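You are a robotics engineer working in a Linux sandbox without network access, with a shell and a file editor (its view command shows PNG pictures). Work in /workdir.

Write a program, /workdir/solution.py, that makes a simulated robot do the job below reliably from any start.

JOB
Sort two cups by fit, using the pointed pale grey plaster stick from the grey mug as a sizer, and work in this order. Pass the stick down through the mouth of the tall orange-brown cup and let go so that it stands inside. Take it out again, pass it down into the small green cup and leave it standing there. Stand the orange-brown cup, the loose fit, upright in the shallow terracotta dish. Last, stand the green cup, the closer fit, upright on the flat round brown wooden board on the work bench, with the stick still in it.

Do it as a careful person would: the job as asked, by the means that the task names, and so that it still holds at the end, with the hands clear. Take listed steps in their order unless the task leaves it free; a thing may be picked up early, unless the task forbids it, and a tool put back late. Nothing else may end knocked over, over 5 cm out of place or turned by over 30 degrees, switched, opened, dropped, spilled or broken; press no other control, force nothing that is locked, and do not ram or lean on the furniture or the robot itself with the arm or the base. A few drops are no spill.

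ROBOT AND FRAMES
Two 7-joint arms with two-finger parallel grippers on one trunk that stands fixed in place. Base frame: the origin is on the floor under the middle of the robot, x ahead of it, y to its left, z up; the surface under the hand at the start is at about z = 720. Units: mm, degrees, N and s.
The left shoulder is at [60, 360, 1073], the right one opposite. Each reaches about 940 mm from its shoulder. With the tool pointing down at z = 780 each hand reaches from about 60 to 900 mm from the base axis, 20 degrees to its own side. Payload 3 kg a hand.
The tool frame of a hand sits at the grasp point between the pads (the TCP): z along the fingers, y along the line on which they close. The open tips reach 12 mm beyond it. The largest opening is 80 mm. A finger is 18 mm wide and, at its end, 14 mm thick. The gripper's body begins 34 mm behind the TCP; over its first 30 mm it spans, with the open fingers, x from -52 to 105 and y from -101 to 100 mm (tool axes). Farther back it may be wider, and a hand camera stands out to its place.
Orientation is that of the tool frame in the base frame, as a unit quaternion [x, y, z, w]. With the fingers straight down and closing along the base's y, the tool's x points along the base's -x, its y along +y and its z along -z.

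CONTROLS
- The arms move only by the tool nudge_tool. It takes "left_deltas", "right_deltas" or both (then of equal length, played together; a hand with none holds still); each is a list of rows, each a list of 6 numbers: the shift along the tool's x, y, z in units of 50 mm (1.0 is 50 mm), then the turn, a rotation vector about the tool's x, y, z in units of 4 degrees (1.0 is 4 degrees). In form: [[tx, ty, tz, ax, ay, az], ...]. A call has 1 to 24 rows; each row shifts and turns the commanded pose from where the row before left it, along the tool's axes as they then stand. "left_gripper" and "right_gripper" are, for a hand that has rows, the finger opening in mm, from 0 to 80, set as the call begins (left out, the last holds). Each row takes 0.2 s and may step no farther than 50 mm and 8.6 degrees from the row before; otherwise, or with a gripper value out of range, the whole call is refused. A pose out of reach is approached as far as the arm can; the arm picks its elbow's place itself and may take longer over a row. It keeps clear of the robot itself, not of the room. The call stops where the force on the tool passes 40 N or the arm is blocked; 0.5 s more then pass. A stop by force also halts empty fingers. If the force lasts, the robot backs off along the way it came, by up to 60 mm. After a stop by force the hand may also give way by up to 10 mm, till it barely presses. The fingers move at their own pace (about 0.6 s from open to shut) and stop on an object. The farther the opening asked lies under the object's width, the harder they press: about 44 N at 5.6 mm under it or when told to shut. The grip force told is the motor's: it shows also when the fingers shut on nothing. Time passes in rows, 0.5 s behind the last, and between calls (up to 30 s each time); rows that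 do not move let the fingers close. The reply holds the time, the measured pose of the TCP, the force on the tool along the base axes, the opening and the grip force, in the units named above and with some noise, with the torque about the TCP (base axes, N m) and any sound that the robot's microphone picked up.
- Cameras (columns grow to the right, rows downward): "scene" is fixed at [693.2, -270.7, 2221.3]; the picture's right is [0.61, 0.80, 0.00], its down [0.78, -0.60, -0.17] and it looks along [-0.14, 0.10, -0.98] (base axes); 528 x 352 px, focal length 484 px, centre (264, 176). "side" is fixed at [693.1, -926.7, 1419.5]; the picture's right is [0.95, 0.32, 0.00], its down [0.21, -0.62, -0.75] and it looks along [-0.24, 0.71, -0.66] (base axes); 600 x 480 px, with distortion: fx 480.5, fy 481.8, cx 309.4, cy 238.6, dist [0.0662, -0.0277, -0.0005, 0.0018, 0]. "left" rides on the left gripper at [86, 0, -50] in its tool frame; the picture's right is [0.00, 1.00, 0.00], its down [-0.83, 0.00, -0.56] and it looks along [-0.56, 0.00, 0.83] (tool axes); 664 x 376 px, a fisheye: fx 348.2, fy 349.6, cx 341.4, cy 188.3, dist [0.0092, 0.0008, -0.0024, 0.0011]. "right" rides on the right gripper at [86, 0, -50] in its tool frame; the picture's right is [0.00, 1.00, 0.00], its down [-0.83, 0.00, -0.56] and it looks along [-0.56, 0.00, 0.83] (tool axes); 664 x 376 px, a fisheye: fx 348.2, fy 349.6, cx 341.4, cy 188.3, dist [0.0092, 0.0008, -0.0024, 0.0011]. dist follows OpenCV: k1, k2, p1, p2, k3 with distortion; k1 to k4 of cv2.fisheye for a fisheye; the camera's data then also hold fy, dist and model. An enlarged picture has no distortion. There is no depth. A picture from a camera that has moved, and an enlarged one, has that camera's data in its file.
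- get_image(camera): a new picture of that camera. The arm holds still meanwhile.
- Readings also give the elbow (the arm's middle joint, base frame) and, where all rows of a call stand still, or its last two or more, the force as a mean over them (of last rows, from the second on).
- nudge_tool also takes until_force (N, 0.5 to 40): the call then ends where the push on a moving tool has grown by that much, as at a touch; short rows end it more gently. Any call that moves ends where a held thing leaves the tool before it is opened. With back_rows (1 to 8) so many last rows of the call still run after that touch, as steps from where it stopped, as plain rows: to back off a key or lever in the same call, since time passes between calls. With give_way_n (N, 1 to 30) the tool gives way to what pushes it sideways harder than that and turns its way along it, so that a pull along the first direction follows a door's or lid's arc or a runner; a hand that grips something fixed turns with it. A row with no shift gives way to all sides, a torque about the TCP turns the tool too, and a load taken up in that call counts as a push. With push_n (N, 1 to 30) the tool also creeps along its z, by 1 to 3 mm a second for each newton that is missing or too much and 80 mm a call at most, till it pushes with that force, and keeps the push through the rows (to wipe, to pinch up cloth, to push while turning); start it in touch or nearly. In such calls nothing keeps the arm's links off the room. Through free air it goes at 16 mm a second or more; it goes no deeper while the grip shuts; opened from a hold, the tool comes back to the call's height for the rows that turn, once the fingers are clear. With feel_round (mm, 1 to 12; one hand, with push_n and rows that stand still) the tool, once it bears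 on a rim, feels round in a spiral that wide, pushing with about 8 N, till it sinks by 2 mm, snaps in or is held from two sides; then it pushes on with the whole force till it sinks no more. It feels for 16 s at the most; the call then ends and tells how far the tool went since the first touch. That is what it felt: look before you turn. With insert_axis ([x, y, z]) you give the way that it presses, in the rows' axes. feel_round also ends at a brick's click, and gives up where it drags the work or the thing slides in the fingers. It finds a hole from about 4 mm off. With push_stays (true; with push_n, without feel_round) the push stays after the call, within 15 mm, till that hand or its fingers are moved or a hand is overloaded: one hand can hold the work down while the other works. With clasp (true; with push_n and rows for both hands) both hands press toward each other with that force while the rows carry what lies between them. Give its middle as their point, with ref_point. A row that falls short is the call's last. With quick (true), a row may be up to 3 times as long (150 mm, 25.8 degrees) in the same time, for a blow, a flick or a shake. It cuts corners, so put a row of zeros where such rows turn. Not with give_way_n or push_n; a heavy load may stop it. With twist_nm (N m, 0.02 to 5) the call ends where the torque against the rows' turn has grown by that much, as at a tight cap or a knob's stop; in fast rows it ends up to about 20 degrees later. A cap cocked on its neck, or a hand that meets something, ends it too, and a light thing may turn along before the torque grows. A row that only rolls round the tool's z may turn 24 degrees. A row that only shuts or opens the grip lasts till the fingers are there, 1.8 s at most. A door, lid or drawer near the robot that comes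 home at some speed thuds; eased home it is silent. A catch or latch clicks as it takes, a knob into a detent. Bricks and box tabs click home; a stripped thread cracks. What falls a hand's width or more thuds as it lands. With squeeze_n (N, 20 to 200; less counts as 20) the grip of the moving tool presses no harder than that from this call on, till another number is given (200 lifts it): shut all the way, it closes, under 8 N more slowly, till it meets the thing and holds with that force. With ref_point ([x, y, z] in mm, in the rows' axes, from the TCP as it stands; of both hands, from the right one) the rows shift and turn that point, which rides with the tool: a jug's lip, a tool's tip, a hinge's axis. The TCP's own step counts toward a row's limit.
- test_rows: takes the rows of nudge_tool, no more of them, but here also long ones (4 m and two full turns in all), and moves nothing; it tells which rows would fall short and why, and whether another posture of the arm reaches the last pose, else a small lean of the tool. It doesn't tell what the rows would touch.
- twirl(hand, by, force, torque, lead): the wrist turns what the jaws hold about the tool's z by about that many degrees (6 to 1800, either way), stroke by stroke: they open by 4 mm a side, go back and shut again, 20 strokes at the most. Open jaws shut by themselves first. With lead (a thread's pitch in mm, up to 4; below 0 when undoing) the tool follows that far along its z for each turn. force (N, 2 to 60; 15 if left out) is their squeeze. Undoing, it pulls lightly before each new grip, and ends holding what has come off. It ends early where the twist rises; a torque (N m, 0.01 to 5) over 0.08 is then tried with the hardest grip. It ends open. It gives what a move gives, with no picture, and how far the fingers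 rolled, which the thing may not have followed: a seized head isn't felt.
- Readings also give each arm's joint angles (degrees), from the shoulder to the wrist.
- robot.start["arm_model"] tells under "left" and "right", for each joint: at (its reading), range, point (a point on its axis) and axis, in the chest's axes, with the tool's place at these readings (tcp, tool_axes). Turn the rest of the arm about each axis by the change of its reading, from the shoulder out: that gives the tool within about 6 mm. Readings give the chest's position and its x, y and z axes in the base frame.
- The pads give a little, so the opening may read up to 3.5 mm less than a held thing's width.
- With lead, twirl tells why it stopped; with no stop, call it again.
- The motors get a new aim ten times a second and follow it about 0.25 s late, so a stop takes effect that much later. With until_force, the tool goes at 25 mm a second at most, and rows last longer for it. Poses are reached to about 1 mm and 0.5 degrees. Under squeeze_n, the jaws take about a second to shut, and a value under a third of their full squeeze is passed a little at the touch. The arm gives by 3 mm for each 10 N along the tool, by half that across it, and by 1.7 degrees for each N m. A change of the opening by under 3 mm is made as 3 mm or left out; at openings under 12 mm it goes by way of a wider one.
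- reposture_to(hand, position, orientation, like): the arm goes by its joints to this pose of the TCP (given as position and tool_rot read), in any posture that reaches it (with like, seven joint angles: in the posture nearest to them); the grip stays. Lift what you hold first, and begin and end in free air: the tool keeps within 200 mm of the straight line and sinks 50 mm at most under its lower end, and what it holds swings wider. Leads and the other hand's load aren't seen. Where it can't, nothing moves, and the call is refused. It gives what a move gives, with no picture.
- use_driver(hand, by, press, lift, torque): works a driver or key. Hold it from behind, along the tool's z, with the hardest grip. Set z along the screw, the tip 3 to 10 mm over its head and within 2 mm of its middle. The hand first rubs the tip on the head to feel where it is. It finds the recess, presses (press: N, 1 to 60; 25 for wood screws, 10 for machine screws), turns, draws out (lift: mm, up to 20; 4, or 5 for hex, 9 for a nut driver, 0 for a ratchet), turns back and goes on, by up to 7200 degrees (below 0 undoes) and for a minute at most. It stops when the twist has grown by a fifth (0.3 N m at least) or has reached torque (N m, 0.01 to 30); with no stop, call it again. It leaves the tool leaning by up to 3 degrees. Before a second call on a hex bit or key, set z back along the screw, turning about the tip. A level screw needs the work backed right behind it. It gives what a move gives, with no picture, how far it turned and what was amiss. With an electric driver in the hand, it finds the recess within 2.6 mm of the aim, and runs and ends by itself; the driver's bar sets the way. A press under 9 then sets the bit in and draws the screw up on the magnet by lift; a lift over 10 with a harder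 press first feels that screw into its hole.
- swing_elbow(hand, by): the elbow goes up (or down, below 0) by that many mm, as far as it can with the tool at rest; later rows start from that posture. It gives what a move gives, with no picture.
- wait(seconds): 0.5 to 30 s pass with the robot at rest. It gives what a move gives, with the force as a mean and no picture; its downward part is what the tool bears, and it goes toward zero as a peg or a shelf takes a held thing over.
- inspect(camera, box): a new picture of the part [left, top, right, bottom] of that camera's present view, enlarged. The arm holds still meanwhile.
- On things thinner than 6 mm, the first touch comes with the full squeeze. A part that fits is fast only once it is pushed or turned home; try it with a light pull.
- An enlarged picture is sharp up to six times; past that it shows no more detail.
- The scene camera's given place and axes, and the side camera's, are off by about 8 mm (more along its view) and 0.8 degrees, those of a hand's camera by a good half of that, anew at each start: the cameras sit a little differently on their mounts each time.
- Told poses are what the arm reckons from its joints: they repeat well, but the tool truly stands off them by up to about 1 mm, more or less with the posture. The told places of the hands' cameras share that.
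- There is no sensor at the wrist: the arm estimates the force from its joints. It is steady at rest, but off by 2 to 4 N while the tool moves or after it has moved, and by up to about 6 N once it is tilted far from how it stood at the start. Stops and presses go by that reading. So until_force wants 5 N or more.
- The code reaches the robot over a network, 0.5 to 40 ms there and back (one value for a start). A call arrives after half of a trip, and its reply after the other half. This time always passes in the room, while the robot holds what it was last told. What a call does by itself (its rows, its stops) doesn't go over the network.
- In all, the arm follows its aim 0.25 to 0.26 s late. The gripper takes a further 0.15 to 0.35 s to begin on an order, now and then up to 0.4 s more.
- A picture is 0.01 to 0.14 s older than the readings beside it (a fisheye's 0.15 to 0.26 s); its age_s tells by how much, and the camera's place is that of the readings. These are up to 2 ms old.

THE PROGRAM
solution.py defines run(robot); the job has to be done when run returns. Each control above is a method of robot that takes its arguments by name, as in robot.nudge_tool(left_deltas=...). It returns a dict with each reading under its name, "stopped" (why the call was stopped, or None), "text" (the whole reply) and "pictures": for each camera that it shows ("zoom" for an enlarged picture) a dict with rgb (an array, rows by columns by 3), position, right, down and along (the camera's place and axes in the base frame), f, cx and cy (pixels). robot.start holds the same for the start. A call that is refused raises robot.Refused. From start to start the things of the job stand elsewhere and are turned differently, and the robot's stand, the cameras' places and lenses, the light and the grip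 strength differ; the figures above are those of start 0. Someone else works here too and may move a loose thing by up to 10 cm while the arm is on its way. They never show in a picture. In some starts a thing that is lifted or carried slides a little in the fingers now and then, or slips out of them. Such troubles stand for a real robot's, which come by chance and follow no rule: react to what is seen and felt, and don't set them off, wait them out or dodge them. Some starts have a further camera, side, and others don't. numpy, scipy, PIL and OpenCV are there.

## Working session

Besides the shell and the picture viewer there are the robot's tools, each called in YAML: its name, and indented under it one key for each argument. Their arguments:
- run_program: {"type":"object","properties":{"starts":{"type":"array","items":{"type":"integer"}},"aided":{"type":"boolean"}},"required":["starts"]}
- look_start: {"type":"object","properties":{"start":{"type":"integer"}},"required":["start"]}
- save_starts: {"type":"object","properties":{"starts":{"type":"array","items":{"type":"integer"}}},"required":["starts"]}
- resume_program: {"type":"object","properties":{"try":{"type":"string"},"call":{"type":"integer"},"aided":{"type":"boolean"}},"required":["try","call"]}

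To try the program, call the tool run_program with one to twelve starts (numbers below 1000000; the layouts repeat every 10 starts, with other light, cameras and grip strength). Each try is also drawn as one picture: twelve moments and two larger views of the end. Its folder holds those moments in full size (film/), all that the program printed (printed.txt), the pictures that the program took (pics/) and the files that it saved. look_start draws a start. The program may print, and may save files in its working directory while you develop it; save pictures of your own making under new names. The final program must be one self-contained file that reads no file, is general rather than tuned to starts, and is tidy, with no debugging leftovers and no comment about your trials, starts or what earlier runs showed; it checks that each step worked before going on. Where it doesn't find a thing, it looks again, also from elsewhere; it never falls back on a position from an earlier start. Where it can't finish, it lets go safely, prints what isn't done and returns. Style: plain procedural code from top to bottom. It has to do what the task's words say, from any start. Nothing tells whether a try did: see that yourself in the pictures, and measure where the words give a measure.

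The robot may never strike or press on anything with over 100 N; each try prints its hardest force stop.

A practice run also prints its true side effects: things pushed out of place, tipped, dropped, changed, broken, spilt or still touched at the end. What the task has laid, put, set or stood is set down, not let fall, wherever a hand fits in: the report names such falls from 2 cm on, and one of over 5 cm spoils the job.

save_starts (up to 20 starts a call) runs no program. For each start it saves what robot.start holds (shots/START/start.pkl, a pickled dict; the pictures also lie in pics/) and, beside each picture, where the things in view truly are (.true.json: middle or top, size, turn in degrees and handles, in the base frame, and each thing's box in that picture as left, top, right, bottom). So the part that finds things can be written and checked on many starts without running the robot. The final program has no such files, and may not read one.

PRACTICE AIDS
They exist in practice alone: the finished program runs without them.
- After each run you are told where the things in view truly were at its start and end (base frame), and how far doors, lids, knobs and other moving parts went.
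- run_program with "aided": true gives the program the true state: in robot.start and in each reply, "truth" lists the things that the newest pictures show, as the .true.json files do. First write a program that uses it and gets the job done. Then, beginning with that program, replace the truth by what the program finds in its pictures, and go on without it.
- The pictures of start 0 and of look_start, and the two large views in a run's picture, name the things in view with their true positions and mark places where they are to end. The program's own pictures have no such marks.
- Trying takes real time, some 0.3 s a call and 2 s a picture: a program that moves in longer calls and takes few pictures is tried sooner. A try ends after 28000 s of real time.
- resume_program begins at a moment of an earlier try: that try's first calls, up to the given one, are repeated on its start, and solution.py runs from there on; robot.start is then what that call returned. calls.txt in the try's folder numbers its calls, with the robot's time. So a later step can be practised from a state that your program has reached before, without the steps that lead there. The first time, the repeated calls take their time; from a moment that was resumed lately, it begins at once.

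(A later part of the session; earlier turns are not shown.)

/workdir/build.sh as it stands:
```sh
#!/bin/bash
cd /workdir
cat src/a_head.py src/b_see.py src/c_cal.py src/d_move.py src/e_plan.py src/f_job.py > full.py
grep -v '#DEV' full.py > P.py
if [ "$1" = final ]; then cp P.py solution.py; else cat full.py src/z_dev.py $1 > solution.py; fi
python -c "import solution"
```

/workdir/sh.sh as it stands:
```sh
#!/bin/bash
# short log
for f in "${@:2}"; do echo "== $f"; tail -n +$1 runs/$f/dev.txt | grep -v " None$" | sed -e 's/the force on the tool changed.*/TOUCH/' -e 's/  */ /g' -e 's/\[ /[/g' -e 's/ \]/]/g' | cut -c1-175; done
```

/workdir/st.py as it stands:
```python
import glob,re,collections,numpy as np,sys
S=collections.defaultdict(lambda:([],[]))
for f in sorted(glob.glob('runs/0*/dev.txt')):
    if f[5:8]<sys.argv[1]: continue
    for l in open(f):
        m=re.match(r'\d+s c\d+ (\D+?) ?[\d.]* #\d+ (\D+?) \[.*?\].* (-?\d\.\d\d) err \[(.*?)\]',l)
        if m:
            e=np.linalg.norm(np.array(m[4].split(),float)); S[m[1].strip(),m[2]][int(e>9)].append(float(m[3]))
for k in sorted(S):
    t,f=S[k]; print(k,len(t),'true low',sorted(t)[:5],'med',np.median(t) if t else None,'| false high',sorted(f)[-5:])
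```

```bash
cd /workdir && for s in 52 53 57 58 56; do ./sh.sh 11 030_start$s | grep -v "^[0-9]*s c[0-9]* \(take\|shut\)" | cut -c1-140; done; python st.py 030 2>/dev/null | tail -30
```

```text
== 030_start52
71s c53 plan stick brown cup right (89, (0, 0, 0), 0, 38, 26, 0, 0) [630. -100. 815. 29.5 0.]
80s c58 confirm #7 stick [629.2 -99.4 726.] 0.60 err [-0.8 0.6 0.] 
93s c68 held 0.46 #8 stick [567. -296.1 838.8] lean 1@-28 0.52 err [-3.7 -1.7 4.8] 
93s c68 confirm #9 brown cup [570.9 -295.8 720.] 0.65 err [-1.1 0.2 0.] 
102s c72 lower [570.9 -295.2 814.9 32.2 0.] right [571.3 -296. 817.4 32.4 0.] w 25.1 25.0 F [0.9, 0.7, 1.2] TOUCH
117s c89 peer #10 stick [570.3 -294.9 727.] 0.81 err [-0.7 1.1 0.] 
117s c91 plan stick green cup right (89, (0, 0, 0), 0, 29, 26, 1, 0) [571.1 -295.3 816. 52.2 0.]
124s c97 confirm #11 brown cup [570.9 -295.5 720.] 0.66 err [-1.1 0.5 0.] 
132s c104 carry failed right [569.8 -295.1 895.6 52.3 0.2] w 18.0 0.0 F [-0.7, 1.3, -0.5] the held thing left the tool; the commanded p
146s c116 locate #12 green cup [641.3 -16.8 720.] 0.67 err [-0.7 0.2 0.] 
156s c127 peer #13 stick [572.2 -293.8 728.] lean 15@142 0.80 err [-0.8 0.9 0.2] tilt 14
164s c133 confirm #14 brown cup [570.8 -296.3 720.] 0.62 err [-1.2 -0.3 0.] 
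167s c134 pinch 14.541262661976265 right [553. -278.6 831.5 141.9 0.1] w 31.0 0.0 F [0.1, 0.4, 1.3] 
174s c138 righted right [573.4 -297.3 833.6 142.2 14.7] w 15.5 17.2 F [-1.2, 1.3, 2.2] TOUCH
190s c153 peer #15 stick [570.1 -295.1 727.] 0.81 err [-0.9 0.9 0.] 
190s c155 plan stick green cup right (89, (0, 0, 0), 0, 29, 26, 1, 0) [571.1 -295.4 816. 52.2 0.]
197s c161 confirm #16 brown cup [570.9 -295.5 720.] 0.66 err [-1.1 0.5 0.] 
211s c171 held 0.46 #17 stick [637.6 -20.3 837.3] lean 3@43 0.45 err [-1.2 -1.3 1.3] 
211s c171 confirm #18 green cup [641.2 -16.8 720.] 0.63 err [-0.8 0.2 0.] 
220s c175 lower [642. -17.3 814.4 55.6 0.2] right [642.2 -17.3 815.4 55.5 0.2] w 26.0 28.7 F [0.7, 1.3, 1.7] TOUCH
233s c187 locate #19 stick [640.9 -17.2 726.] 0.68 err [-0.1 0.8 -1.] 
242s c193 locate #20 brown cup [571.3 -295.5 720.] 0.70 err [-0.7 0.5 0.] 
242s c195 plan brown cup dish right (90, (0, -36, 0), 0, 28, 7, 0.0, 0) [578.9 -330.7 810. 12.2 0.]
250s c200 confirm #21 brown cup [571.2 -295.3 720.] 0.65 err [-0.8 0.7 0.] 
264s c210 confirm #22 dish [630.9 -577.4 720.] 0.56 err [-1.1 0.6 0.] 
271s c214 lower [639.9 -611.4 817.7 14.1 0.1] right [640. -612.3 818. 14.1 0.5] w 6.8 33.0 F [0.1, 0.8, -0.9] TOUCH
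284s c226 locate #23 brown cup [631.4 -576.6 727.] 0.56 err [-0.6 1.4 0.] 
295s c232 locate #24 green cup [641.4 -16.8 720.] 0.56 err [-0.6 0.2 0.] 
295s c234 plan green cup board right (48, (0, 0, -3), -56, 68, 49, 0, 0) [639.6 -15.1 769.7 135.6 -56.]
302s c239 confirm #25 green cup [641.2 -17.2 720.] 0.60 err [-0.8 -0.2 0.] 
316s c249 confirm #26 board [605.3 240.7 720.] 0.49 err [-1.7 -0.3 0.5] 
321s c253 lower [603.1 241.7 777.9 162.7 -56.1] right [603.5 242.3 777.6 163.2 -56.] w 48.7 29.3 F [0.7, 0.2, 0.2] TOUCH
339s c275 locate #27 green cup [606.3 242. 729.] 0.48 err [0.3 -0. 0.] 
346s c283 locate #28 stick [607.9 241.6 735.5] lean 7@73 0.68 err [1.9 -0.1 -0.9] tilt 9
361s c292 locate #29 brown cup [631.5 -576.7 727.] 0.56 err [-0.5 1.3 0.] 
Done: the brown cup stands in the dish, the green cup with the stick on the board.
== 030_start53
75s c53 plan stick brown cup right (89, (0, 0, 0), 0, 38, 26, 0, 0) [579.9 -50. 815. 35.8 0.]
84s c58 confirm #7 stick [579.6 -49.4 726.] 0.58 err [-0.4 0.6 0.] 
97s c68 held 0.51 #8 stick [590.3 -197.5 835.] 0.53 err [-0.3 -0.9 -1.] tilt 1
97s c68 confirm #9 brown cup [591.3 -197.2 720.] 0.65 err [-0.7 -0.2 0.] 
106s c72 lower [591.2 -196.9 816. 32. -0.1] right [591.3 -196.4 816.1 32. -0.2] w 25.8 27.1 F [0.2, 0.0, -1.2] TOUCH
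122s c89 peer #10 stick [589.4 -198.2 727.] 0.82 err [-0.6 -0.2 0.] 
122s c91 plan stick green cup right (89, (0, 0, 0), 0, 29, 26, 1, 0) [591.2 -197. 816. 62.1 0.]
129s c97 confirm #11 brown cup [591.1 -197.2 720.] 0.67 err [-0.9 -0.2 0.] 
143s c107 held 0.41 #12 stick [477.3 45.6 833.5] lean 3@57 0.44 err [-1.1 1.2 -2.5] 
143s c107 confirm #13 green cup [479.2 45.6 720.] 0.60 err [-0.8 -0.4 0.] 
152s c111 lower [479.1 45. 815.3 59.1 0.] right [479. 45.5 816.3 59.5 0.1] w 25.8 25.4 F [0.7, -1.2, -0.3] TOUCH
165s c123 locate #14 stick [479.1 45.1 726.] 0.65 err [-0.9 1.1 -1.] 
174s c129 locate #15 brown cup [591.5 -196.9 720.] 0.71 err [-0.5 0.1 0.] 
174s c131 plan brown cup dish right (90, (0, -36, 0), 0, 28, 7, 0.0, 0) [605. -230.3 810. 22.1 0.]
183s c136 confirm #16 brown cup [591. -197.4 720.] 0.66 err [-1. -0.4 0.] 
197s c146 confirm #17 dish [561.1 -464.8 720.] 0.56 err [-0.9 0.2 0.] 
203s c150 lower [575.2 -496.8 817.6 23.2 -0.] right [575.4 -497.8 818. 23.4 0.] w 5.0 25.6 F [-0.7, -0.5, -2.3] TOUCH
217s c162 locate #18 brown cup [561.6 -465.5 727.] 0.57 err [-0.4 0.5 0.] 
228s c170 locate #19 green cup [479.4 46.2 720.] 0.55 err [-0.6 0.2 0.] 
228s c172 plan green cup board left (48, (0, 0, -3), -56, 68, 49, 0, 0) [477. 45.4 769.7 -161.8 -56.]
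236s c177 confirm #20 green cup [480. 45.8 720.] 0.55 err [0. -0.2 0.] 
253s c189 locate #21 board [634.1 306.2 720.] 0.62 err [-0.9 0.2 0.5] 
261s c195 locate #22 green cup [479.5 46.1 720.] 0.55 err [-0.5 0.1 0.] 
267s c200 locate #23 stick [474.7 32. 726.8] lean 11@68 0.59 err [-1.5 -2.5 -1.2] 
267s c205 plan green cup board left (48, (0, 0, -3), -56, 68, 49, 0, 0) [477.1 46.6 769.7 -191.8 -56.]
279s c210 confirm #24 green cup [480. 45.8 720.] 0.56 err [-0. -0.2 0.] 
293s c223 confirm #25 board [634.4 305. 720.] 0.55 err [-0.6 -1. 0.5] 
298s c227 lower [632.1 303.6 779.1 -170.4 -55.9] left [631.5 302.9 779.1 -170.3 -55.9] w 49.0 28.5 F [-2.5, 1.8, 2.4] TOUCH
314s c239 locate #26 green cup [633.6 303.9 729.] 0.60 err [-0.4 -0.1 0.] 
319s c244 locate #27 stick [632.7 293.1 736.] lean 14@105 0.54 err [0.1 -2.7 -1.7] tilt 8
332s c252 locate #28 brown cup [561.5 -465.7 727.] 0.57 err [-0.5 0.3 0.] 
Done: the brown cup stands in the dish, the green cup with the stick on the board.
== 030_start57
73s c53 plan stick brown cup right (89, (0, 0, 0), 0, 38, 26, 0, 0) [580.1 0.2 815. 39.7 0.]
82s c58 confirm #7 stick [579.5 1.2 726.] 0.58 err [-0.5 1.2 0.] 
95s c68 held 0.47 #8 stick [505.8 -211.7 834.1] lean 2@106 0.51 err [0.3 0.1 -2.9] tilt 2
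95s c68 confirm #9 brown cup [504.4 -208.6 720.] 0.66 err [-0.6 0.4 0.] 
104s c72 lower [503.6 -207.8 816. 43.7 -0.] right [504.7 -207.6 815.9 43.5 0.2] w 25.7 33.1 F [-0.4, 1.6, 0.6] TOUCH
120s c89 peer #10 stick [503.2 -210.6 727.9] lean 14@176 0.80 err [0. 0.4 0.4] tilt 14
128s c95 confirm #11 brown cup [504.4 -209.1 720.] 0.63 err [-0.6 0.9 0.] 
131s c96 pinch 13.652080849804332 right [481.6 -209.2 832.2 -4.2 -0.2] w 30.8 0.0 F [-0.3, 0.6, -0.2] 
139s c100 righted right [508.4 -210.3 837.4 -4.4 -14.1] w 12.5 18.4 F [0.4, 0.5, 1.1] TOUCH
155s c115 peer #12 stick [508.3 -210.5 727.] 0.83 err [-0.7 0.5 0.] 
155s c117 plan stick green cup right (89, (0, 0, 0), 0, 29, 26, 1, 0) [504.7 -209.3 816. -6.3 0.]
164s c123 confirm #13 brown cup [504.8 -209.1 720.] 0.65 err [-0.2 0.9 0.] 
178s c133 held 0.51 #14 stick [614.6 131.5 834.1] 0.52 err [-0.1 0.3 -1.9] 
178s c133 confirm #15 green cup [611.7 132.5 720.] 0.64 err [-0.3 0.5 0.] 
187s c137 lower [610.5 132. 816.4 -3.3 -0.2] right [610.9 132.6 817.4 -3.1 0.] w 25.4 33.1 F [0.4, 2.7, 1.2] TOUCH
202s c149 locate #16 stick [612.6 132.9 726.] 0.64 err [-0.4 0.9 -1.] 
211s c155 locate #17 brown cup [504.9 -209.4 720.] 0.71 err [-0.1 0.6 0.] 
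211s c157 plan brown cup dish right (90, (0, -36, 0), 0, 28, 7, 0.0, 0) [519.4 -242.4 810. 23.7 0.]
220s c162 confirm #18 brown cup [504.5 -209.5 720.] 0.67 err [-0.5 0.5 0.] 
232s c172 confirm #19 dish [553.1 -419.4 720.] 0.58 err [-0.9 0.6 0.] 
239s c176 lower [570.1 -450. 817.4 28.1 0.4] right [569.9 -450.1 819. 28.5 0.1] w 5.9 32.5 F [-0.5, 1.1, -1.2] TOUCH
252s c188 locate #20 brown cup [554.1 -418.5 727.] 0.58 err [-0.9 1.5 0.] 
265s c196 locate #21 green cup [612. 131.4 720.] 0.57 err [0. -0.6 0.] 
265s c198 plan green cup board left (48, (0, 0, -3), -56, 68, 49, 0, 0) [609.9 130.1 769.7 -147.5 -56.]
274s c203 neighbour 0.24 #22 board [624.1 342.2 720.] 0.35 err [0.1 5.2 0.5] 
274s c203 confirm #23 green cup [611.8 133.1 720.] 0.54 err [-0.2 1.1 0.] 
288s c213 confirm #24 board [622.8 337.5 720.] 0.52 err [-1.2 0.5 0.5] 
293s c217 lower [619.5 336.2 777.9 -167.4 -56.] left [619.6 336.2 778.3 -167.4 -56.2] w 47.6 31.6 F [-0.9, -1.3, 2.1] TOUCH
309s c229 locate #25 green cup [624. 336.4 729.] 0.54 err [1. 0.4 0.] 
314s c234 locate #26 stick [626.5 335.7 735.6] lean 9@-147 0.67 err [1.3 -0.9 -1.] tilt 8
327s c242 locate #27 brown cup [554.2 -418.5 727.] 0.58 err [-0.8 1.5 0.] 
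Done: the brown cup stands in the dish, the green cup with the stick on the board.
== 030_start58
76s c53 plan stick brown cup right (89, (0, 0, 0), 0, 38, 26, 0, 0) [579. -49.6 815. 35.9 0.]
85s c58 confirm #7 stick [579.1 -48.8 726.] 0.61 err [-0.9 1.2 0.] 
98s c68 held 0.42 #8 stick [634.9 -188.6 836.6] lean 1@6 0.57 err [-4. -1.5 5.6] 
98s c68 confirm #9 brown cup [638.8 -187.4 720.] 0.64 err [-1.2 0.6 0.] 
107s c72 lower [638.6 -187.7 815.9 31.6 -0.1] right [638.5 -186.9 821.7 31.5 0.] w 23.2 24.6 F [2.4, -0.3, -0.9] TOUCH
123s c89 peer #10 stick [636.4 -186.9 727.] 0.82 err [-1.6 1.1 0.] 
123s c91 plan stick green cup right (89, (0, 0, 0), 0, 29, 26, 1, 0) [638.8 -187.1 816. 21.6 0.]
131s c97 confirm #11 brown cup [638.6 -187.2 720.] 0.62 err [-1.4 0.8 0.] 
147s c111 locate #12 green cup [686.6 85.6 720.] 0.65 err [-1.4 0.6 0.] 
157s c122 peer #13 stick [636.2 -187. 727.] 0.83 err [-1.8 1. 0.] 
157s c124 plan stick green cup right (89, (0, 0, 0), 0, 29, 26, 1, 0) [638.8 -187.2 816. -8.4 0.]
165s c130 confirm #14 brown cup [639.2 -186.9 720.] 0.64 err [-0.8 1.1 0.] 
179s c140 held 0.49 #15 stick [685.2 85.2 835.7] lean 1@43 0.54 err [-2. 1. -2.3] tilt 1
179s c140 confirm #16 green cup [686.8 86. 720.] 0.63 err [-1.2 1. 0.] 
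188s c144 lower [686.8 86.1 814.8 -9.6 -0.] right [687.8 86.5 815.8 -9.6 -0.1] w 25.8 27.5 F [1.2, -0.6, 0.3] TOUCH
202s c156 locate #17 stick [686.8 85.9 726.] 0.65 err [-1.2 0.9 -1.] 
212s c162 locate #18 brown cup [638.8 -187.1 720.] 0.70 err [-1.2 0.9 0.] 
212s c164 plan brown cup dish right (90, (0, -36, 0), 0, 28, 7, 0.0, 0) [652.1 -220.6 810. 21.6 0.]
220s c169 confirm #19 brown cup [638.7 -187.2 720.] 0.63 err [-1.3 0.8 0.] 
228s c176 carry failed right [651.5 -220.8 867.7 21.4 0.1] w 3.6 0.1 F [3.3, 0.4, 0.5] the held thing left the tool; the commanded p
242s c188 neighbour 0.07 #20 brown cup [656.2 -239. 720.] 0.66 err [-1.8 0. 0.] 
242s c188 locate #21 dish [571.1 -424.2 720.] 0.65 err [-0.9 0.8 0.] 
249s c194 locate #22 brown cup [656.9 -238.2 720.] 0.70 err [-1.1 0.8 0.] 
249s c196 plan brown cup dish right (90, (0, -36, 0), 0, 28, 7, 0.0, 0) [667.1 -272.7 810. 16.5 0.]
257s c201 confirm #23 brown cup [656.7 -238.2 720.] 0.64 err [-1.3 0.8 0.] 
270s c211 confirm #24 dish [570.7 -424. 720.] 0.57 err [-1.3 1. 0.] 
276s c215 lower [582.7 -457.9 817.2 17.8 -0.1] right [583.5 -458.2 818.7 17.9 -0.1] w 6.7 29.9 F [0.9, -0.2, -2.3] TOUCH
290s c227 locate #25 brown cup [573. -423.5 727.] 0.53 err [-1. 1.5 0.] 
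302s c235 locate #26 green cup [687.5 84.8 720.] 0.53 err [-0.5 -0.2 0.] 
302s c241 plan green cup board left (48, (0, 0, -3), -56, 68, 49, 0, 0) [685.1 84.3 769.7 -168.7 -56.]
310s c246 confirm #27 green cup [687.7 85.1 720.] 0.55 err [-0.3 0.1 0.] 
326s c260 confirm #28 board [575. 472.8 720.] 0.56 err [-1. -0.2 0.5] 
332s c264 lower [573.1 471.8 779.1 -152.6 -56.2] left [573.1 471.9 779.5 -152.5 -56.3] w 48.7 27.5 F [2.1, -0.1, -3.6] TOUCH
348s c276 locate #29 green cup [575.2 472.7 729.] 0.52 err [0.2 -0.3 0.] 
353s c281 locate #30 stick [575.2 472. 735.] 0.67 err [0.2 -1. -1.] 
365s c289 locate #31 brown cup [572.8 -423.3 727.] 0.54 err [-1.2 1.7 0.] 
Done: the brown cup stands in the dish, the green cup with the stick on the board.
== 030_start56
75s c53 plan stick brown cup right (89, (0, 0, 0), 0, 38, 26, 0, 0) [581.2 -51.1 815. 35.7 0.]
85s c58 confirm #7 stick [580.5 -50.9 726.] 0.62 err [0.5 -0.9 0.] 
97s c68 held 0.55 #8 stick [623.9 -206. 838.3] 0.57 err [-1.4 -2.2 2.3] tilt 1
97s c68 confirm #9 brown cup [624.2 -204.1 720.] 0.64 err [0.2 -1.1 0.] 
107s c72 lower [623. -203.8 816.2 40.5 -0.] right [623. -202.7 816.2 40.5 -0.2] w 25.8 28.1 F [-1.3, -0.8, 0.3] TOUCH
123s c89 peer #10 stick [623.8 -205.4 727.] 0.81 err [-0.2 -0.4 0.] 
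123s c91 plan stick green cup right (89, (0, 0, 0), 0, 29, 26, 1, 0) [623.7 -203.4 816. 60.5 0.]
130s c97 confirm #11 brown cup [623.5 -204.1 720.] 0.65 err [-0.5 -1.1 0.] 
144s c107 held 0.47 #12 stick [699.1 -5.4 834.5] 0.48 err [0. -0.6 -0.5] tilt 1
144s c107 confirm #13 green cup [699.6 -5.1 720.] 0.60 err [0.6 -1.1 0.] 
153s c111 lower [699.4 -4.4 815.2 64.1 0.1] right [699.7 -4.7 816.2 64. 0.4] w 25.8 27.4 F [-1.0, 0.1, 0.1] TOUCH
167s c123 locate #14 stick [700.6 -4.1 726.] 0.66 err [0.6 -0.1 -1.] 
176s c129 locate #15 brown cup [624.3 -203.5 720.] 0.69 err [0.3 -0.5 0.] 
176s c131 plan brown cup dish right (90, (0, -36, 0), 0, 28, 7, 0.0, 0) [636.9 -237.2 810. 20.5 0.]
185s c136 confirm #16 brown cup [623.7 -203.9 720.] 0.62 err [-0.3 -0.9 0.] 
199s c146 confirm #17 dish [600.7 -488.3 720.] 0.56 err [-0.3 -1.3 0.] 
205s c150 lower [613.7 -521.4 817.3 21.7 -0.1] right [614.3 -522.1 817.5 21.4 0.] w 6.8 31.3 F [-0.9, 0.4, -1.2] TOUCH
219s c162 locate #18 brown cup [602. -488.7 727.] 0.53 err [1. -0.7 0.] 
227s c168 locate #19 green cup [699.9 -4.9 720.] 0.51 err [0.9 -0.9 0.] 
227s c170 plan green cup board right (48, (0, 0, -3), -56, 68, 49, 0, 0) [697.4 -4.6 769.7 174. -56.]
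236s c175 confirm #20 green cup [699.7 -5.9 720.] 0.53 err [0.7 -1.9 0.] 
251s c185 confirm #21 board [611.9 302.1 720.] 0.54 err [-0.1 -1.9 0.5] 
256s c189 lower [609.6 301.9 778.8 175.2 -55.8] right [609.2 301.6 778.7 175.5 -55.5] w 48.6 27.2 F [2.2, 0.6, -0.1] TOUCH
275s c211 locate #22 green cup [610.1 301.8 729.] 0.47 err [0.1 -0.2 0.] 
282s c219 locate #23 stick [619. 296.6 735.5] lean 7@-135 0.63 err [4.9 -3.5 -0.9] tilt 8
296s c228 locate #24 brown cup [602.1 -488.7 727.] 0.53 err [1.1 -0.7 0.] 
Done: the brown cup stands in the dish, the green cup with the stick on the board.
('confirm', 'board') 10 true low [0.47, 0.49, 0.5, 0.52, 0.54] med 0.545 | false high []
('confirm', 'brown cup') 36 true low [0.62, 0.62, 0.62, 0.63, 0.63] med 0.65 | false high []
('confirm', 'dish') 10 true low [0.56, 0.56, 0.56, 0.57, 0.58] med 0.58 | false high []
('confirm', 'green cup') 21 true low [0.53, 0.54, 0.55, 0.55, 0.56] med 0.6 | false high []
('confirm', 'stick') 10 true low [0.58, 0.58, 0.59, 0.59, 0.6] med 0.6 | false high []
('held', 'stick') 21 true low [0.42, 0.44, 0.45, 0.46, 0.47] med 0.52 | false high []
('hunt', 'board') 10 true low [0.54, 0.57, 0.58, 0.61, 0.61] med 0.61 | false high []
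('hunt', 'brown cup') 9 true low [0.68, 0.68, 0.69, 0.7, 0.7] med 0.7 | false high [0.67]
('hunt', 'dish') 10 true low [0.62, 0.64, 0.64, 0.64, 0.64] med 0.64 | false high []
('hunt', 'green cup') 10 true low [0.61, 0.63, 0.63, 0.64, 0.65] med 0.655 | false high []
('hunt', 'stick') 10 true low [0.56, 0.58, 0.6, 0.6, 0.61] med 0.615 | false high []
('locate', 'board') 1 true low [0.62] med 0.62 | false high []
('locate', 'brown cup') 31 true low [0.52, 0.53, 0.53, 0.53, 0.53] med 0.57 | false high []
('locate', 'dish') 1 true low [0.65] med 0.65 | false high []
('locate', 'green cup') 23 true low [0.46, 0.47, 0.48, 0.51, 0.52] med 0.55 | false high []
('locate', 'stick') 31 true low [0.54, 0.59, 0.63, 0.64, 0.65] med 0.67 | false high []
('mug', 'mug') 10 true low [0.42, 0.43, 0.44, 0.44, 0.45] med 0.45 | false high []
('neighbour', 'board') 1 true low [0.35] med 0.35 | false high []
('neighbour', 'brown cup') 1 true low [0.66] med 0.66 | false high []
('neighbour', 'mug') 0 true low [] med None | false high [0.22]
('peer', 'stick') 14 true low [0.8, 0.8, 0.81, 0.81, 0.81] med 0.82 | false high []
```

```bash
cd /workdir && grep -h "take\|shut" runs/030_start53/dev.txt | tail -4 | sed 's/  */ /g' | cut -c1-260; grep -h "take\|shut" runs/030_start58/dev.txt | sed 's/  */ /g' | sed -n 3,6p | cut -c1-260; grep -H "hunt.*brown" runs/030_*/dev.txt; grep -c False runs/030_*/dev.txt; sed -n 175,183p runs/030_start53/calls.txt | cut -c1-220;  sed -n 96,104p runs/030_start58/calls.txt | cut -c1-220
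```

```text
190s c141 shut brown cup right [ 604.7 -230.1 810.3 22. -0. ] w 5.0 25.2 F [0.9, -1.4, 1.0] 
240s c179 take green cup False (48, (0, 0, -3), -56, 68, 49, 0, 0) [ 477.6 45. 769.7 -161.8 -56. ] left [ 448.6 35.4 791.2 -161.9 -55.9] w 68.0 0.2 F [-4.3, -1.1, 0.1] the force on the tool changed by as much as w
285s c214 take green cup True (48, (0, 0, -3), -56, 68, 49, 0, 0) [ 477.5 46.3 769.7 -191.8 -56. ] left [ 476.9 46.2 770. -192. -55.9] w 68.0 0.1 F [-2.7, 3.4, 1.7] 
287s c215 shut green cup left [ 477.3 45.3 770.1 -192. -55.9] w 49.0 28.7 F [-3.6, 3.3, 1.7] 
136s c101 take stick False (89, (0, 0, 0), 0, 29, 26, 1, 0) [ 636.4 -187.5 816. 21.6 0. ] right [ 636.5 -187.3 829.4 21.3 0.1] w 30.2 0.0 F [2.1, -0.5, -1.6] the force on the tool changed by as much as w
170s c134 take stick True (89, (0, 0, 0), 0, 29, 26, 1, 0) [ 636.7 -186.8 816. -8.4 0. ] right [ 636.4 -186.7 815.9 -8.5 0. ] w 30.2 0.1 F [1.4, -0.4, -1.0] 
172s c135 shut stick right [ 636.6 -186.7 815.8 -8.5 0. ] w 25.8 28.2 F [1.2, -0.2, -1.2] 
225s c173 take brown cup True (90, (0, -36, 0), 0, 28, 7, 0.0, 0) [ 651.9 -220.7 810. 21.6 0. ] right [ 652.1 -220.6 810.2 21.4 0.2] w 26.9 0.1 F [1.3, -0.6, -0.5] 
runs/030_start51/dev.txt:55s c44 hunt #2 brown cup [ 513.7 -188.6  720. ]  0.70 err [ 0.7 -0.6  0. ] 
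runs/030_start52/dev.txt:54s c44 hunt #2 brown cup [ 571.4 -295.5  720. ]  0.70 err [-0.6  0.5  0. ] 
runs/030_start53/dev.txt:58s c44 hunt #2 brown cup [ 591.2 -197.1  720. ]  0.68 err [-0.8 -0.1  0. ] 
runs/030_start54/dev.txt:58s c44 hunt #2 brown cup [ 576. -262.  720.]  0.72 err [-0.  0.  0.] 
runs/030_start55/dev.txt:55s c44 hunt #2 brown cup [ 560.2 -290.4  720. ]  0.68 err [-0.8  0.6  0. ] 
runs/030_start56/dev.txt:57s c44 hunt #2 brown cup [ 624.3 -203.2  720. ]  0.69 err [ 0.3 -0.2  0. ] 
runs/030_start57/dev.txt:56s c44 hunt #2 brown cup [ 504.1 -209.3  720. ]  0.70 err [-0.9 -0.3  0. ] 
runs/030_start58/dev.txt:57s c44 hunt #2 brown cup [ 639.  -187.3  720. ]  0.72 err [-1.   0.7  0. ] 
runs/030_start59/dev.txt:55s c44 hunt #2 brown cup [ 568.  -162.4  720. ]  0.71 err [ 0.  -0.4  0. ] 
runs/030_start60/dev.txt:59s c44 hunt #2 brown cup [ 482.5 -213.9  720. ]  0.67 err [ 29.5 -79.9   0. ] 
runs/030_start51/dev.txt:0
runs/030_start52/dev.txt:0
runs/030_start53/dev.txt:1
runs/030_start54/dev.txt:0
runs/030_start55/dev.txt:0
runs/030_start56/dev.txt:0
runs/030_start57/dev.txt:0
runs/030_start58/dev.txt:1
runs/030_start59/dev.txt:0
runs/030_start60/dev.txt:0
175 235.4 s nudge_tool
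176 236.4 s wait
177 236.4 s get_image
178 238.2 s nudge_tool
179 240.2 s nudge_tool
180 241.5 s nudge_tool
181 242.6 s nudge_tool
182 243.8 s nudge_tool
183 245.1 s nudge_tool
96 130.7 s wait
97 130.7 s get_image
98 131.4 s nudge_tool
99 133.0 s nudge_tool
100 133.7 s nudge_tool
101 135.6 s nudge_tool
102 136.9 s nudge_tool
103 138.0 s nudge_tool
104 138.7 s nudge_tool
```

```bash
cd /workdir && ./build.sh final && grep -n -i "dev\b\|#DEV\|truth\|open(\|pickle\|print(" solution.py; grep -n -i "start\b\|trial\|run\b" solution.py | cut -c1-150; md5sum solution.py
```

```text
1154:        print("Done: the brown cup stands in the dish, the green cup with the stick on the board.")
1156:        print(f"Stopped: {trouble}.")
1158:            print(f"Not done: standing the {name} {'on' if holder == 'board' else 'in'} the {holder}.")
335:        trials = np.repeat(places[:, None], 30 if upright else 80, axis=1)
336:        shift, swing = random.normal(0, spread, (2, *trials.shape[:2], 3)) * random.random((2, *trials.shape[:2], 1))
338:        axes = trials[..., 3:] if upright else unit(trials[..., 3:] + 3 * swing / lever)
339:        trials = np.concatenate([middle(name, trials) + shift - lever * axes, axes], -1)
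340:        trials = resting(name, trials.reshape(-1, 6), bench).reshape(trials.shape)
342:        scores = match(name, trials.reshape(-1, 6), views, 0.7 * spread, detail).reshape(len(places), -1)
344:        places = trials[best, scores.argmax(1)[best]]
401:        trials = np.vstack([place, np.c_[feet, turns.apply(place[3:])]])
402:        strayed = np.linalg.norm(middle("stick", trials) - middle("stick", assumed), axis=1)
403:        place = trials[(match("stick", trials, [view], 2 * spread, 8) - 0.004 * strayed).argmax()]
545:def between(start, end, step, turn):
546:    count = max(np.linalg.norm(end[:3] - start[:3]) / step, np.linalg.norm(end[3:] - start[3:]) / turn, 1)
547:    return np.linspace(start, end, int(np.ceil(count)) + 1)[1:]
581:def high_road(start, end):
582:    return [at_least(start, TRAVEL_Z), at_least(end, TRAVEL_Z), end]
883:def way_over(bench, name, grip, start, end):
886:    track = between(start, end, 15, 15)
895:    return [at_least(start, z), at_least(end, z)]
898:def plan_set_down(arm, bench, name, grip, start, goal, lead=()):
901:    for _, pose in ways(arm, bench, goal, [grip], obstacles(bench, (name, *riders(bench, name))), start[3])[:20]:
902:        if reachable(arm, [*lead, *way_over(bench, name, grip, start, pose), pose, backed(pose, 60)]):
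1144:def run(robot):
1149:        note(arm, robot.start)
246682782c31c383d01d5ad2b7c20349  solution.py
```

run_program:
  starts: [100,101,102,103,104,105,106,107,108,109]
  aided: false

```text
start 100: the program ran to its end; ended at 293 s after 220 calls; force stops 0; side effects: none; picture: runs/031_start100/film.png
truly, at the start (base frame, mm): plaster stopper middle [530.0, -100.0, 782.0], turned -90.0 degrees; brown bisque cup middle [483.0, -214.0, 769.0], turned -173.0 degrees; green cup middle [431.0, -9.0, 751.0], turned -175.0 degrees; terracotta dish middle [563.0, -469.0, 740.0], turned 7.0 degrees; round bat middle [573.0, 216.0, 724.0], turned 97.0 degrees; wooden modeling stick middle [695.0, -490.0, 724.0], turned -85.0 degrees; rubber kidney rib middle [729.0, -332.0, 723.0], turned -110.0 degrees; grey mug middle [549.0, -100.0, 749.0], turned 0.0 degrees; banding wheel head middle [830.0, -520.0, 796.0], turned to -0.0 degrees (shut 0.0, open 360.0); wooden rib middle [723.0, -199.0, 723.0], turned -78.0 degrees
truly, at the end (base frame, mm): plaster stopper middle [566.0, 209.0, 792.0], turned -90.0 degrees; brown bisque cup middle [564.0, -470.0, 776.0], turned -171.0 degrees; green cup middle [571.0, 214.0, 760.0], turned -177.0 degrees; terracotta dish middle [563.0, -469.0, 740.0], turned 7.0 degrees; round bat middle [573.0, 216.0, 724.0], turned 97.0 degrees
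truly, parts that move: banding wheel head turns from 0 (shut) to 360 (open) degrees: -0 at the start, -0 to -0 on the way, -0 at the end; wheel speed knob turns from 0 (shut) to 200 (open) degrees: 0 at the start, 0 to 0 on the way, 0 at the end; wheel direction switch turns from 14 (shut) to -14 (open) degrees: 14 at the start, 14 to 14 on the way, 14 at the end; wheel power switch turns from 14 (shut) to -14 (open) degrees: 14 at the start, 14 to 14 on the way, 14 at the end; mister trigger turns from 0 (shut) to 20 (open) degrees: -0 at the start, -0 to -0 on the way, -0 at the end
Done: the brown cup stands in the dish, the green cup with the stick on the board.

start 101: the program ran to its end; ended at 296 s after 220 calls; force stops 0; side effects: none; picture: runs/031_start101/film.png
truly, at the start (base frame, mm): plaster stopper middle [580.0, -50.0, 782.0], turned -90.0 degrees; brown bisque cup middle [513.0, -188.0, 769.0], turned -178.0 degrees; green cup middle [596.0, 62.0, 751.0], turned -171.0 degrees; terracotta dish middle [557.0, -526.0, 740.0], turned -126.0 degrees; round bat middle [657.0, 201.0, 724.0], turned -89.0 degrees; water pail middle [828.0, 358.0, 907.0], turned -90.0 degrees; wooden modeling stick middle [745.0, -440.0, 724.0], turned -85.0 degrees; rubber kidney rib middle [779.0, -282.0, 723.0], turned -110.0 degrees; grey mug middle [599.0, -50.0, 749.0], turned 0.0 degrees; banding wheel head middle [880.0, -470.0, 796.0], turned to -0.0 degrees (shut 0.0, open 360.0); throwing sponge middle [780.0, -40.0, 732.0]; wooden rib middle [773.0, -149.0, 723.0], turned -78.0 degrees
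truly, at the end (base frame, mm): plaster stopper middle [652.0, 197.0, 792.0], turned -92.0 degrees; brown bisque cup middle [556.0, -528.0, 776.0], turned -176.0 degrees; green cup middle [657.0, 202.0, 760.0], turned -172.0 degrees; terracotta dish middle [557.0, -526.0, 740.0], turned -126.0 degrees; round bat middle [657.0, 201.0, 724.0], turned -89.0 degrees
truly, parts that move: banding wheel head turns from 0 (shut) to 360 (open) degrees: -0 at the start, -0 to -0 on the way, -0 at the end; wheel speed knob turns from 0 (shut) to 200 (open) degrees: 0 at the start, 0 to 0 on the way, 0 at the end; wheel direction switch turns from 14 (shut) to -14 (open) degrees: 14 at the start, 14 to 14 on the way, 14 at the end; wheel power switch turns from 14 (shut) to -14 (open) degrees: 14 at the start, 14 to 14 on the way, 14 at the end; mister trigger turns from 0 (shut) to 20 (open) degrees: -0 at the start, -0 to -0 on the way, -0 at the end
Done: the brown cup stands in the dish, the green cup with the stick on the board.

start 102: the program ran to its end; ended at 293 s after 232 calls; force stops 0; side effects: none; picture: runs/031_start102/film.png
truly, at the start (base frame, mm): plaster stopper middle [630.0, -100.0, 782.0], turned -90.0 degrees; brown bisque cup middle [572.0, -296.0, 769.0], turned -82.0 degrees; green cup middle [642.0, -17.0, 751.0], turned 141.0 degrees; terracotta dish middle [632.0, -578.0, 740.0], turned 8.0 degrees; round bat middle [607.0, 241.0, 724.0], turned -33.0 degrees; grey mug middle [649.0, -100.0, 749.0], turned 0.0 degrees
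truly, at the end (base frame, mm): plaster stopper middle [609.0, 235.0, 792.0], turned -55.0 degrees; brown bisque cup middle [631.0, -580.0, 776.0], turned -78.0 degrees; green cup middle [606.0, 241.0, 760.0], turned 167.0 degrees; terracotta dish middle [632.0, -578.0, 740.0], turned 8.0 degrees; round bat middle [607.0, 241.0, 724.0], turned -33.0 degrees
truly, parts that move: wheel speed knob turns from 0 (shut) to 200 (open) degrees: 0 at the start, 0 to 0 on the way, 0 at the end; wheel direction switch turns from 14 (shut) to -14 (open) degrees: 14 at the start, 14 to 14 on the way, 14 at the end; wheel power switch turns from 14 (shut) to -14 (open) degrees: 14 at the start, 14 to 14 on the way, 14 at the end; banding wheel head turns from 0 (shut) to 360 (open) degrees: -0 at the start, -0 to -0 on the way, -0 at the end; mister trigger turns from 0 (shut) to 20 (open) degrees: -0 at the start, -0 to -0 on the way, -0 at the end
Done: the brown cup stands in the dish, the green cup with the stick on the board.

start 103: the program ran to its end; ended at 294 s after 220 calls; force stops 0; side effects: none; picture: runs/031_start103/film.png
truly, at the start (base frame, mm): plaster stopper middle [580.0, -50.0, 782.0], turned -90.0 degrees; brown bisque cup middle [592.0, -197.0, 769.0], turned -83.0 degrees; green cup middle [480.0, 46.0, 751.0], turned 80.0 degrees; terracotta dish middle [562.0, -465.0, 740.0], turned 155.0 degrees; round bat middle [635.0, 306.0, 724.0], turned 83.0 degrees; water pail middle [829.0, 358.0, 907.0], turned -90.0 degrees; wooden modeling stick middle [745.0, -440.0, 724.0], turned -85.0 degrees; rubber kidney rib middle [779.0, -282.0, 723.0], turned -110.0 degrees; grey mug middle [599.0, -50.0, 749.0], turned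 0.0 degrees; banding wheel head middle [880.0, -470.0, 796.0], turned to -0.0 degrees (shut 0.0, open 360.0)
truly, at the end (base frame, mm): plaster stopper middle [628.0, 302.0, 792.0], turned -106.0 degrees; brown bisque cup middle [561.0, -467.0, 776.0], turned -82.0 degrees; green cup middle [634.0, 305.0, 760.0], turned 71.0 degrees; terracotta dish middle [562.0, -465.0, 740.0], turned 155.0 degrees; round bat middle [635.0, 306.0, 724.0], turned 83.0 degrees
truly, parts that move: banding wheel head turns from 0 (shut) to 360 (open) degrees: -0 at the start, -0 to -0 on the way, -0 at the end; wheel speed knob turns from 0 (shut) to 200 (open) degrees: 0 at the start, 0 to 0 on the way, 0 at the end; wheel direction switch turns from 14 (shut) to -14 (open) degrees: 14 at the start, 14 to 14 on the way, 14 at the end; wheel power switch turns from 14 (shut) to -14 (open) degrees: 14 at the start, 14 to 14 on the way, 14 at the end; mister trigger turns from 0 (shut) to 20 (open) degrees: -0 at the start, -0 to -0 on the way, -0 at the end
Done: the brown cup stands in the dish, the green cup with the stick on the board.

start 104: the program ran to its end; ended at 300 s after 220 calls; force stops 0; side effects: none; picture: runs/031_start104/film.png
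truly, at the start (base frame, mm): plaster stopper middle [630.0, -50.0, 782.0], turned -90.0 degrees; brown bisque cup middle [576.0, -262.0, 769.0], turned 127.0 degrees; green cup middle [666.0, 32.0, 751.0], turned -10.0 degrees; terracotta dish middle [635.0, -521.0, 740.0], turned -33.0 degrees; round bat middle [648.0, 338.0, 724.0], turned 48.0 degrees; water pail middle [878.0, 358.0, 907.0], turned -90.0 degrees; grey mug middle [649.0, -50.0, 749.0], turned 0.0 degrees
truly, at the end (base frame, mm): plaster stopper middle [647.0, 346.0, 792.0], turned -70.0 degrees; brown bisque cup middle [634.0, -523.0, 776.0], turned 132.0 degrees; green cup middle [646.0, 339.0, 760.0], turned 7.0 degrees; terracotta dish middle [635.0, -521.0, 740.0], turned -33.0 degrees; round bat middle [648.0, 338.0, 724.0], turned 48.0 degrees
truly, parts that move: wheel speed knob turns from 0 (shut) to 200 (open) degrees: 0 at the start, 0 to 0 on the way, 0 at the end; wheel direction switch turns from 14 (shut) to -14 (open) degrees: 14 at the start, 14 to 14 on the way, 14 at the end; wheel power switch turns from 14 (shut) to -14 (open) degrees: 14 at the start, 14 to 14 on the way, 14 at the end; banding wheel head turns from 0 (shut) to 360 (open) degrees: -0 at the start, -0 to -0 on the way, -0 at the end; mister trigger turns from 0 (shut) to 20 (open) degrees: -0 at the start, -0 to -0 on the way, -0 at the end
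Done: the brown cup stands in the dish, the green cup with the stick on the board.

start 105: the program ran to its end; ended at 536 s after 419 calls; force stops 0; side effects: none; picture: runs/031_start105/film.png
truly, at the start (base frame, mm): plaster stopper middle [580.0, -50.0, 782.0], turned -90.0 degrees; brown bisque cup middle [561.0, -291.0, 769.0], turned 41.0 degrees; green cup middle [500.0, -26.0, 751.0], turned -94.0 degrees; terracotta dish middle [579.0, -472.0, 740.0], turned 97.0 degrees; round bat middle [679.0, 167.0, 724.0], turned 120.0 degrees; water pail middle [829.0, 358.0, 907.0], turned -90.0 degrees; grey mug middle [599.0, -50.0, 749.0], turned 0.0 degrees; throwing sponge middle [780.0, -40.0, 732.0]; small porcelain lump middle [900.0, 101.0, 750.0]
truly, at the end (base frame, mm): plaster stopper middle [682.0, 166.0, 791.0], turned -136.0 degrees; brown bisque cup middle [580.0, -475.0, 776.0], turned 48.0 degrees; green cup middle [679.0, 165.0, 760.0], turned -89.0 degrees; terracotta dish middle [579.0, -473.0, 740.0], turned 97.0 degrees; round bat middle [679.0, 167.0, 724.0], turned 120.0 degrees
truly, parts that move: wheel speed knob turns from 0 (shut) to 200 (open) degrees: 0 at the start, 0 to 0 on the way, 0 at the end; wheel direction switch turns from 14 (shut) to -14 (open) degrees: 14 at the start, 14 to 14 on the way, 14 at the end; wheel power switch turns from 14 (shut) to -14 (open) degrees: 14 at the start, 14 to 14 on the way, 14 at the end; banding wheel head turns from 0 (shut) to 360 (open) degrees: -0 at the start, -0 to -0 on the way, -0 at the end; mister trigger turns from 0 (shut) to 20 (open) degrees: -0 at the start, -0 to -0 on the way, -0 at the end
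Done: the brown cup stands in the dish, the green cup with the stick on the board.

start 106: the program ran to its end; ended at 320 s after 239 calls; force stops 0; side effects: none; picture: runs/031_start106/film.png
truly, at the start (base frame, mm): plaster stopper middle [580.0, -50.0, 782.0], turned -90.0 degrees; brown bisque cup middle [624.0, -203.0, 769.0], turned -77.0 degrees; green cup middle [699.0, -4.0, 751.0], turned 140.0 degrees; terracotta dish middle [601.0, -487.0, 740.0], turned -3.0 degrees; round bat middle [612.0, 304.0, 724.0], turned -30.0 degrees; grey mug middle [599.0, -50.0, 749.0], turned 0.0 degrees; rubber kidney rib middle [779.0, -282.0, 723.0], turned -110.0 degrees; wooden rib middle [773.0, -149.0, 723.0], turned -78.0 degrees; wooden modeling stick middle [745.0, -440.0, 724.0], turned -85.0 degrees; water pail middle [829.0, 358.0, 907.0], turned -90.0 degrees; banding wheel head middle [880.0, -470.0, 796.0], turned to -0.0 degrees (shut 0.0, open 360.0)
truly, at the end (base frame, mm): plaster stopper middle [616.0, 297.0, 792.0], turned -132.0 degrees; brown bisque cup middle [600.0, -488.0, 776.0], turned -71.0 degrees; green cup middle [610.0, 302.0, 760.0], turned 142.0 degrees; terracotta dish middle [601.0, -487.0, 740.0], turned -3.0 degrees; round bat middle [612.0, 304.0, 724.0], turned -30.0 degrees
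truly, parts that move: banding wheel head turns from 0 (shut) to 360 (open) degrees: -0 at the start, -0 to -0 on the way, -0 at the end; wheel speed knob turns from 0 (shut) to 200 (open) degrees: 0 at the start, 0 to 0 on the way, 0 at the end; wheel direction switch turns from 14 (shut) to -14 (open) degrees: 14 at the start, 14 to 14 on the way, 14 at the end; wheel power switch turns from 14 (shut) to -14 (open) degrees: 14 at the start, 14 to 14 on the way, 14 at the end; mister trigger turns from 0 (shut) to 20 (open) degrees: -0 at the start, -0 to -0 on the way, -0 at the end; clay scale tare button slides from 0 (shut) to 2 (open) mm: -0 at the start, -0 to -0 on the way, -0 at the end
Done: the brown cup stands in the dish, the green cup with the stick on the board.

start 107: the program ran to its end; ended at 301 s after 225 calls; force stops 0; side effects: none; picture: runs/031_start107/film.png
truly, at the start (base frame, mm): plaster stopper middle [580.0, 0.0, 782.0], turned -90.0 degrees; brown bisque cup middle [505.0, -209.0, 769.0], turned -31.0 degrees; green cup middle [612.0, 132.0, 751.0], turned -48.0 degrees; terracotta dish middle [554.0, -420.0, 740.0], turned -42.0 degrees; round bat middle [624.0, 337.0, 724.0], turned 75.0 degrees; water pail middle [828.0, 408.0, 907.0], turned -90.0 degrees; grey mug middle [599.0, 0.0, 749.0], turned 0.0 degrees
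truly, at the end (base frame, mm): plaster stopper middle [630.0, 337.0, 792.0], turned -111.0 degrees; brown bisque cup middle [553.0, -420.0, 776.0], turned -29.0 degrees; green cup middle [623.0, 336.0, 760.0], turned -65.0 degrees; terracotta dish middle [554.0, -420.0, 740.0], turned -42.0 degrees; round bat middle [624.0, 337.0, 724.0], turned 74.0 degrees
truly, parts that move: wheel speed knob turns from 0 (shut) to 200 (open) degrees: 0 at the start, 0 to 0 on the way, 0 at the end; wheel direction switch turns from 14 (shut) to -14 (open) degrees: 14 at the start, 14 to 14 on the way, 14 at the end; wheel power switch turns from 14 (shut) to -14 (open) degrees: 14 at the start, 14 to 14 on the way, 14 at the end; banding wheel head turns from 0 (shut) to 360 (open) degrees: -0 at the start, -0 to -0 on the way, -0 at the end; mister trigger turns from 0 (shut) to 20 (open) degrees: -0 at the start, -0 to -0 on the way, -0 at the end
Done: the brown cup stands in the dish, the green cup with the stick on the board.

start 108: the program ran to its end; ended at 299 s after 228 calls; force stops 0; side effects: none; picture: runs/031_start108/film.png
truly, at the start (base frame, mm): plaster stopper middle [580.0, -50.0, 782.0], turned -90.0 degrees; brown bisque cup middle [640.0, -188.0, 769.0], turned 57.0 degrees; green cup middle [688.0, 85.0, 751.0], turned 108.0 degrees; terracotta dish middle [572.0, -425.0, 740.0], turned 8.0 degrees; round bat middle [576.0, 473.0, 724.0], turned -1.0 degrees; water pail middle [829.0, 358.0, 907.0], turned -90.0 degrees; grey mug middle [599.0, -50.0, 749.0], turned 0.0 degrees; rubber kidney rib middle [779.0, -282.0, 723.0], turned -110.0 degrees
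truly, at the end (base frame, mm): plaster stopper middle [571.0, 466.0, 792.0], turned -68.0 degrees; brown bisque cup middle [573.0, -428.0, 776.0], turned 60.0 degrees; green cup middle [575.0, 471.0, 760.0], turned 124.0 degrees; terracotta dish middle [572.0, -425.0, 740.0], turned 8.0 degrees; round bat middle [576.0, 473.0, 724.0], turned -1.0 degrees
truly, parts that move: wheel speed knob turns from 0 (shut) to 200 (open) degrees: 0 at the start, 0 to 0 on the way, 0 at the end; wheel direction switch turns from 14 (shut) to -14 (open) degrees: 14 at the start, 14 to 14 on the way, 14 at the end; wheel power switch turns from 14 (shut) to -14 (open) degrees: 14 at the start, 14 to 14 on the way, 14 at the end; banding wheel head turns from 0 (shut) to 360 (open) degrees: -0 at the start, -0 to -0 on the way, -0 at the end; mister trigger turns from 0 (shut) to 20 (open) degrees: -0 at the start, -0 to -0 on the way, -0 at the end
Done: the brown cup stands in the dish, the green cup with the stick on the board.

start 109: the program ran to its end; ended at 297 s after 220 calls; force stops 0; side effects: none; picture: runs/031_start109/film.png
truly, at the start (base frame, mm): plaster stopper middle [630.0, -50.0, 782.0], turned -90.0 degrees; brown bisque cup middle [568.0, -162.0, 769.0], turned 133.0 degrees; green cup middle [558.0, 42.0, 751.0], turned 61.0 degrees; terracotta dish middle [604.0, -347.0, 740.0], turned -167.0 degrees; round bat middle [708.0, 380.0, 724.0], turned -75.0 degrees; grey mug middle [649.0, -50.0, 749.0], turned 0.0 degrees
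truly, at the end (base frame, mm): plaster stopper middle [701.0, 382.0, 792.0], turned -87.0 degrees; brown bisque cup middle [604.0, -347.0, 776.0], turned 133.0 degrees; green cup middle [707.0, 379.0, 760.0], turned 55.0 degrees; terracotta dish middle [604.0, -347.0, 740.0], turned -167.0 degrees; round bat middle [708.0, 380.0, 724.0], turned -75.0 degrees
truly, parts that move: wheel speed knob turns from 0 (shut) to 200 (open) degrees: 0 at the start, 0 to 0 on the way, 0 at the end; wheel direction switch turns from 14 (shut) to -14 (open) degrees: 14 at the start, 14 to 14 on the way, 14 at the end; wheel power switch turns from 14 (shut) to -14 (open) degrees: 14 at the start, 14 to 14 on the way, 14 at the end; banding wheel head turns from 0 (shut) to 360 (open) degrees: -0 at the start, -0 to -0 on the way, -0 at the end
Done: the brown cup stands in the dish, the green cup with the stick on the board.
```

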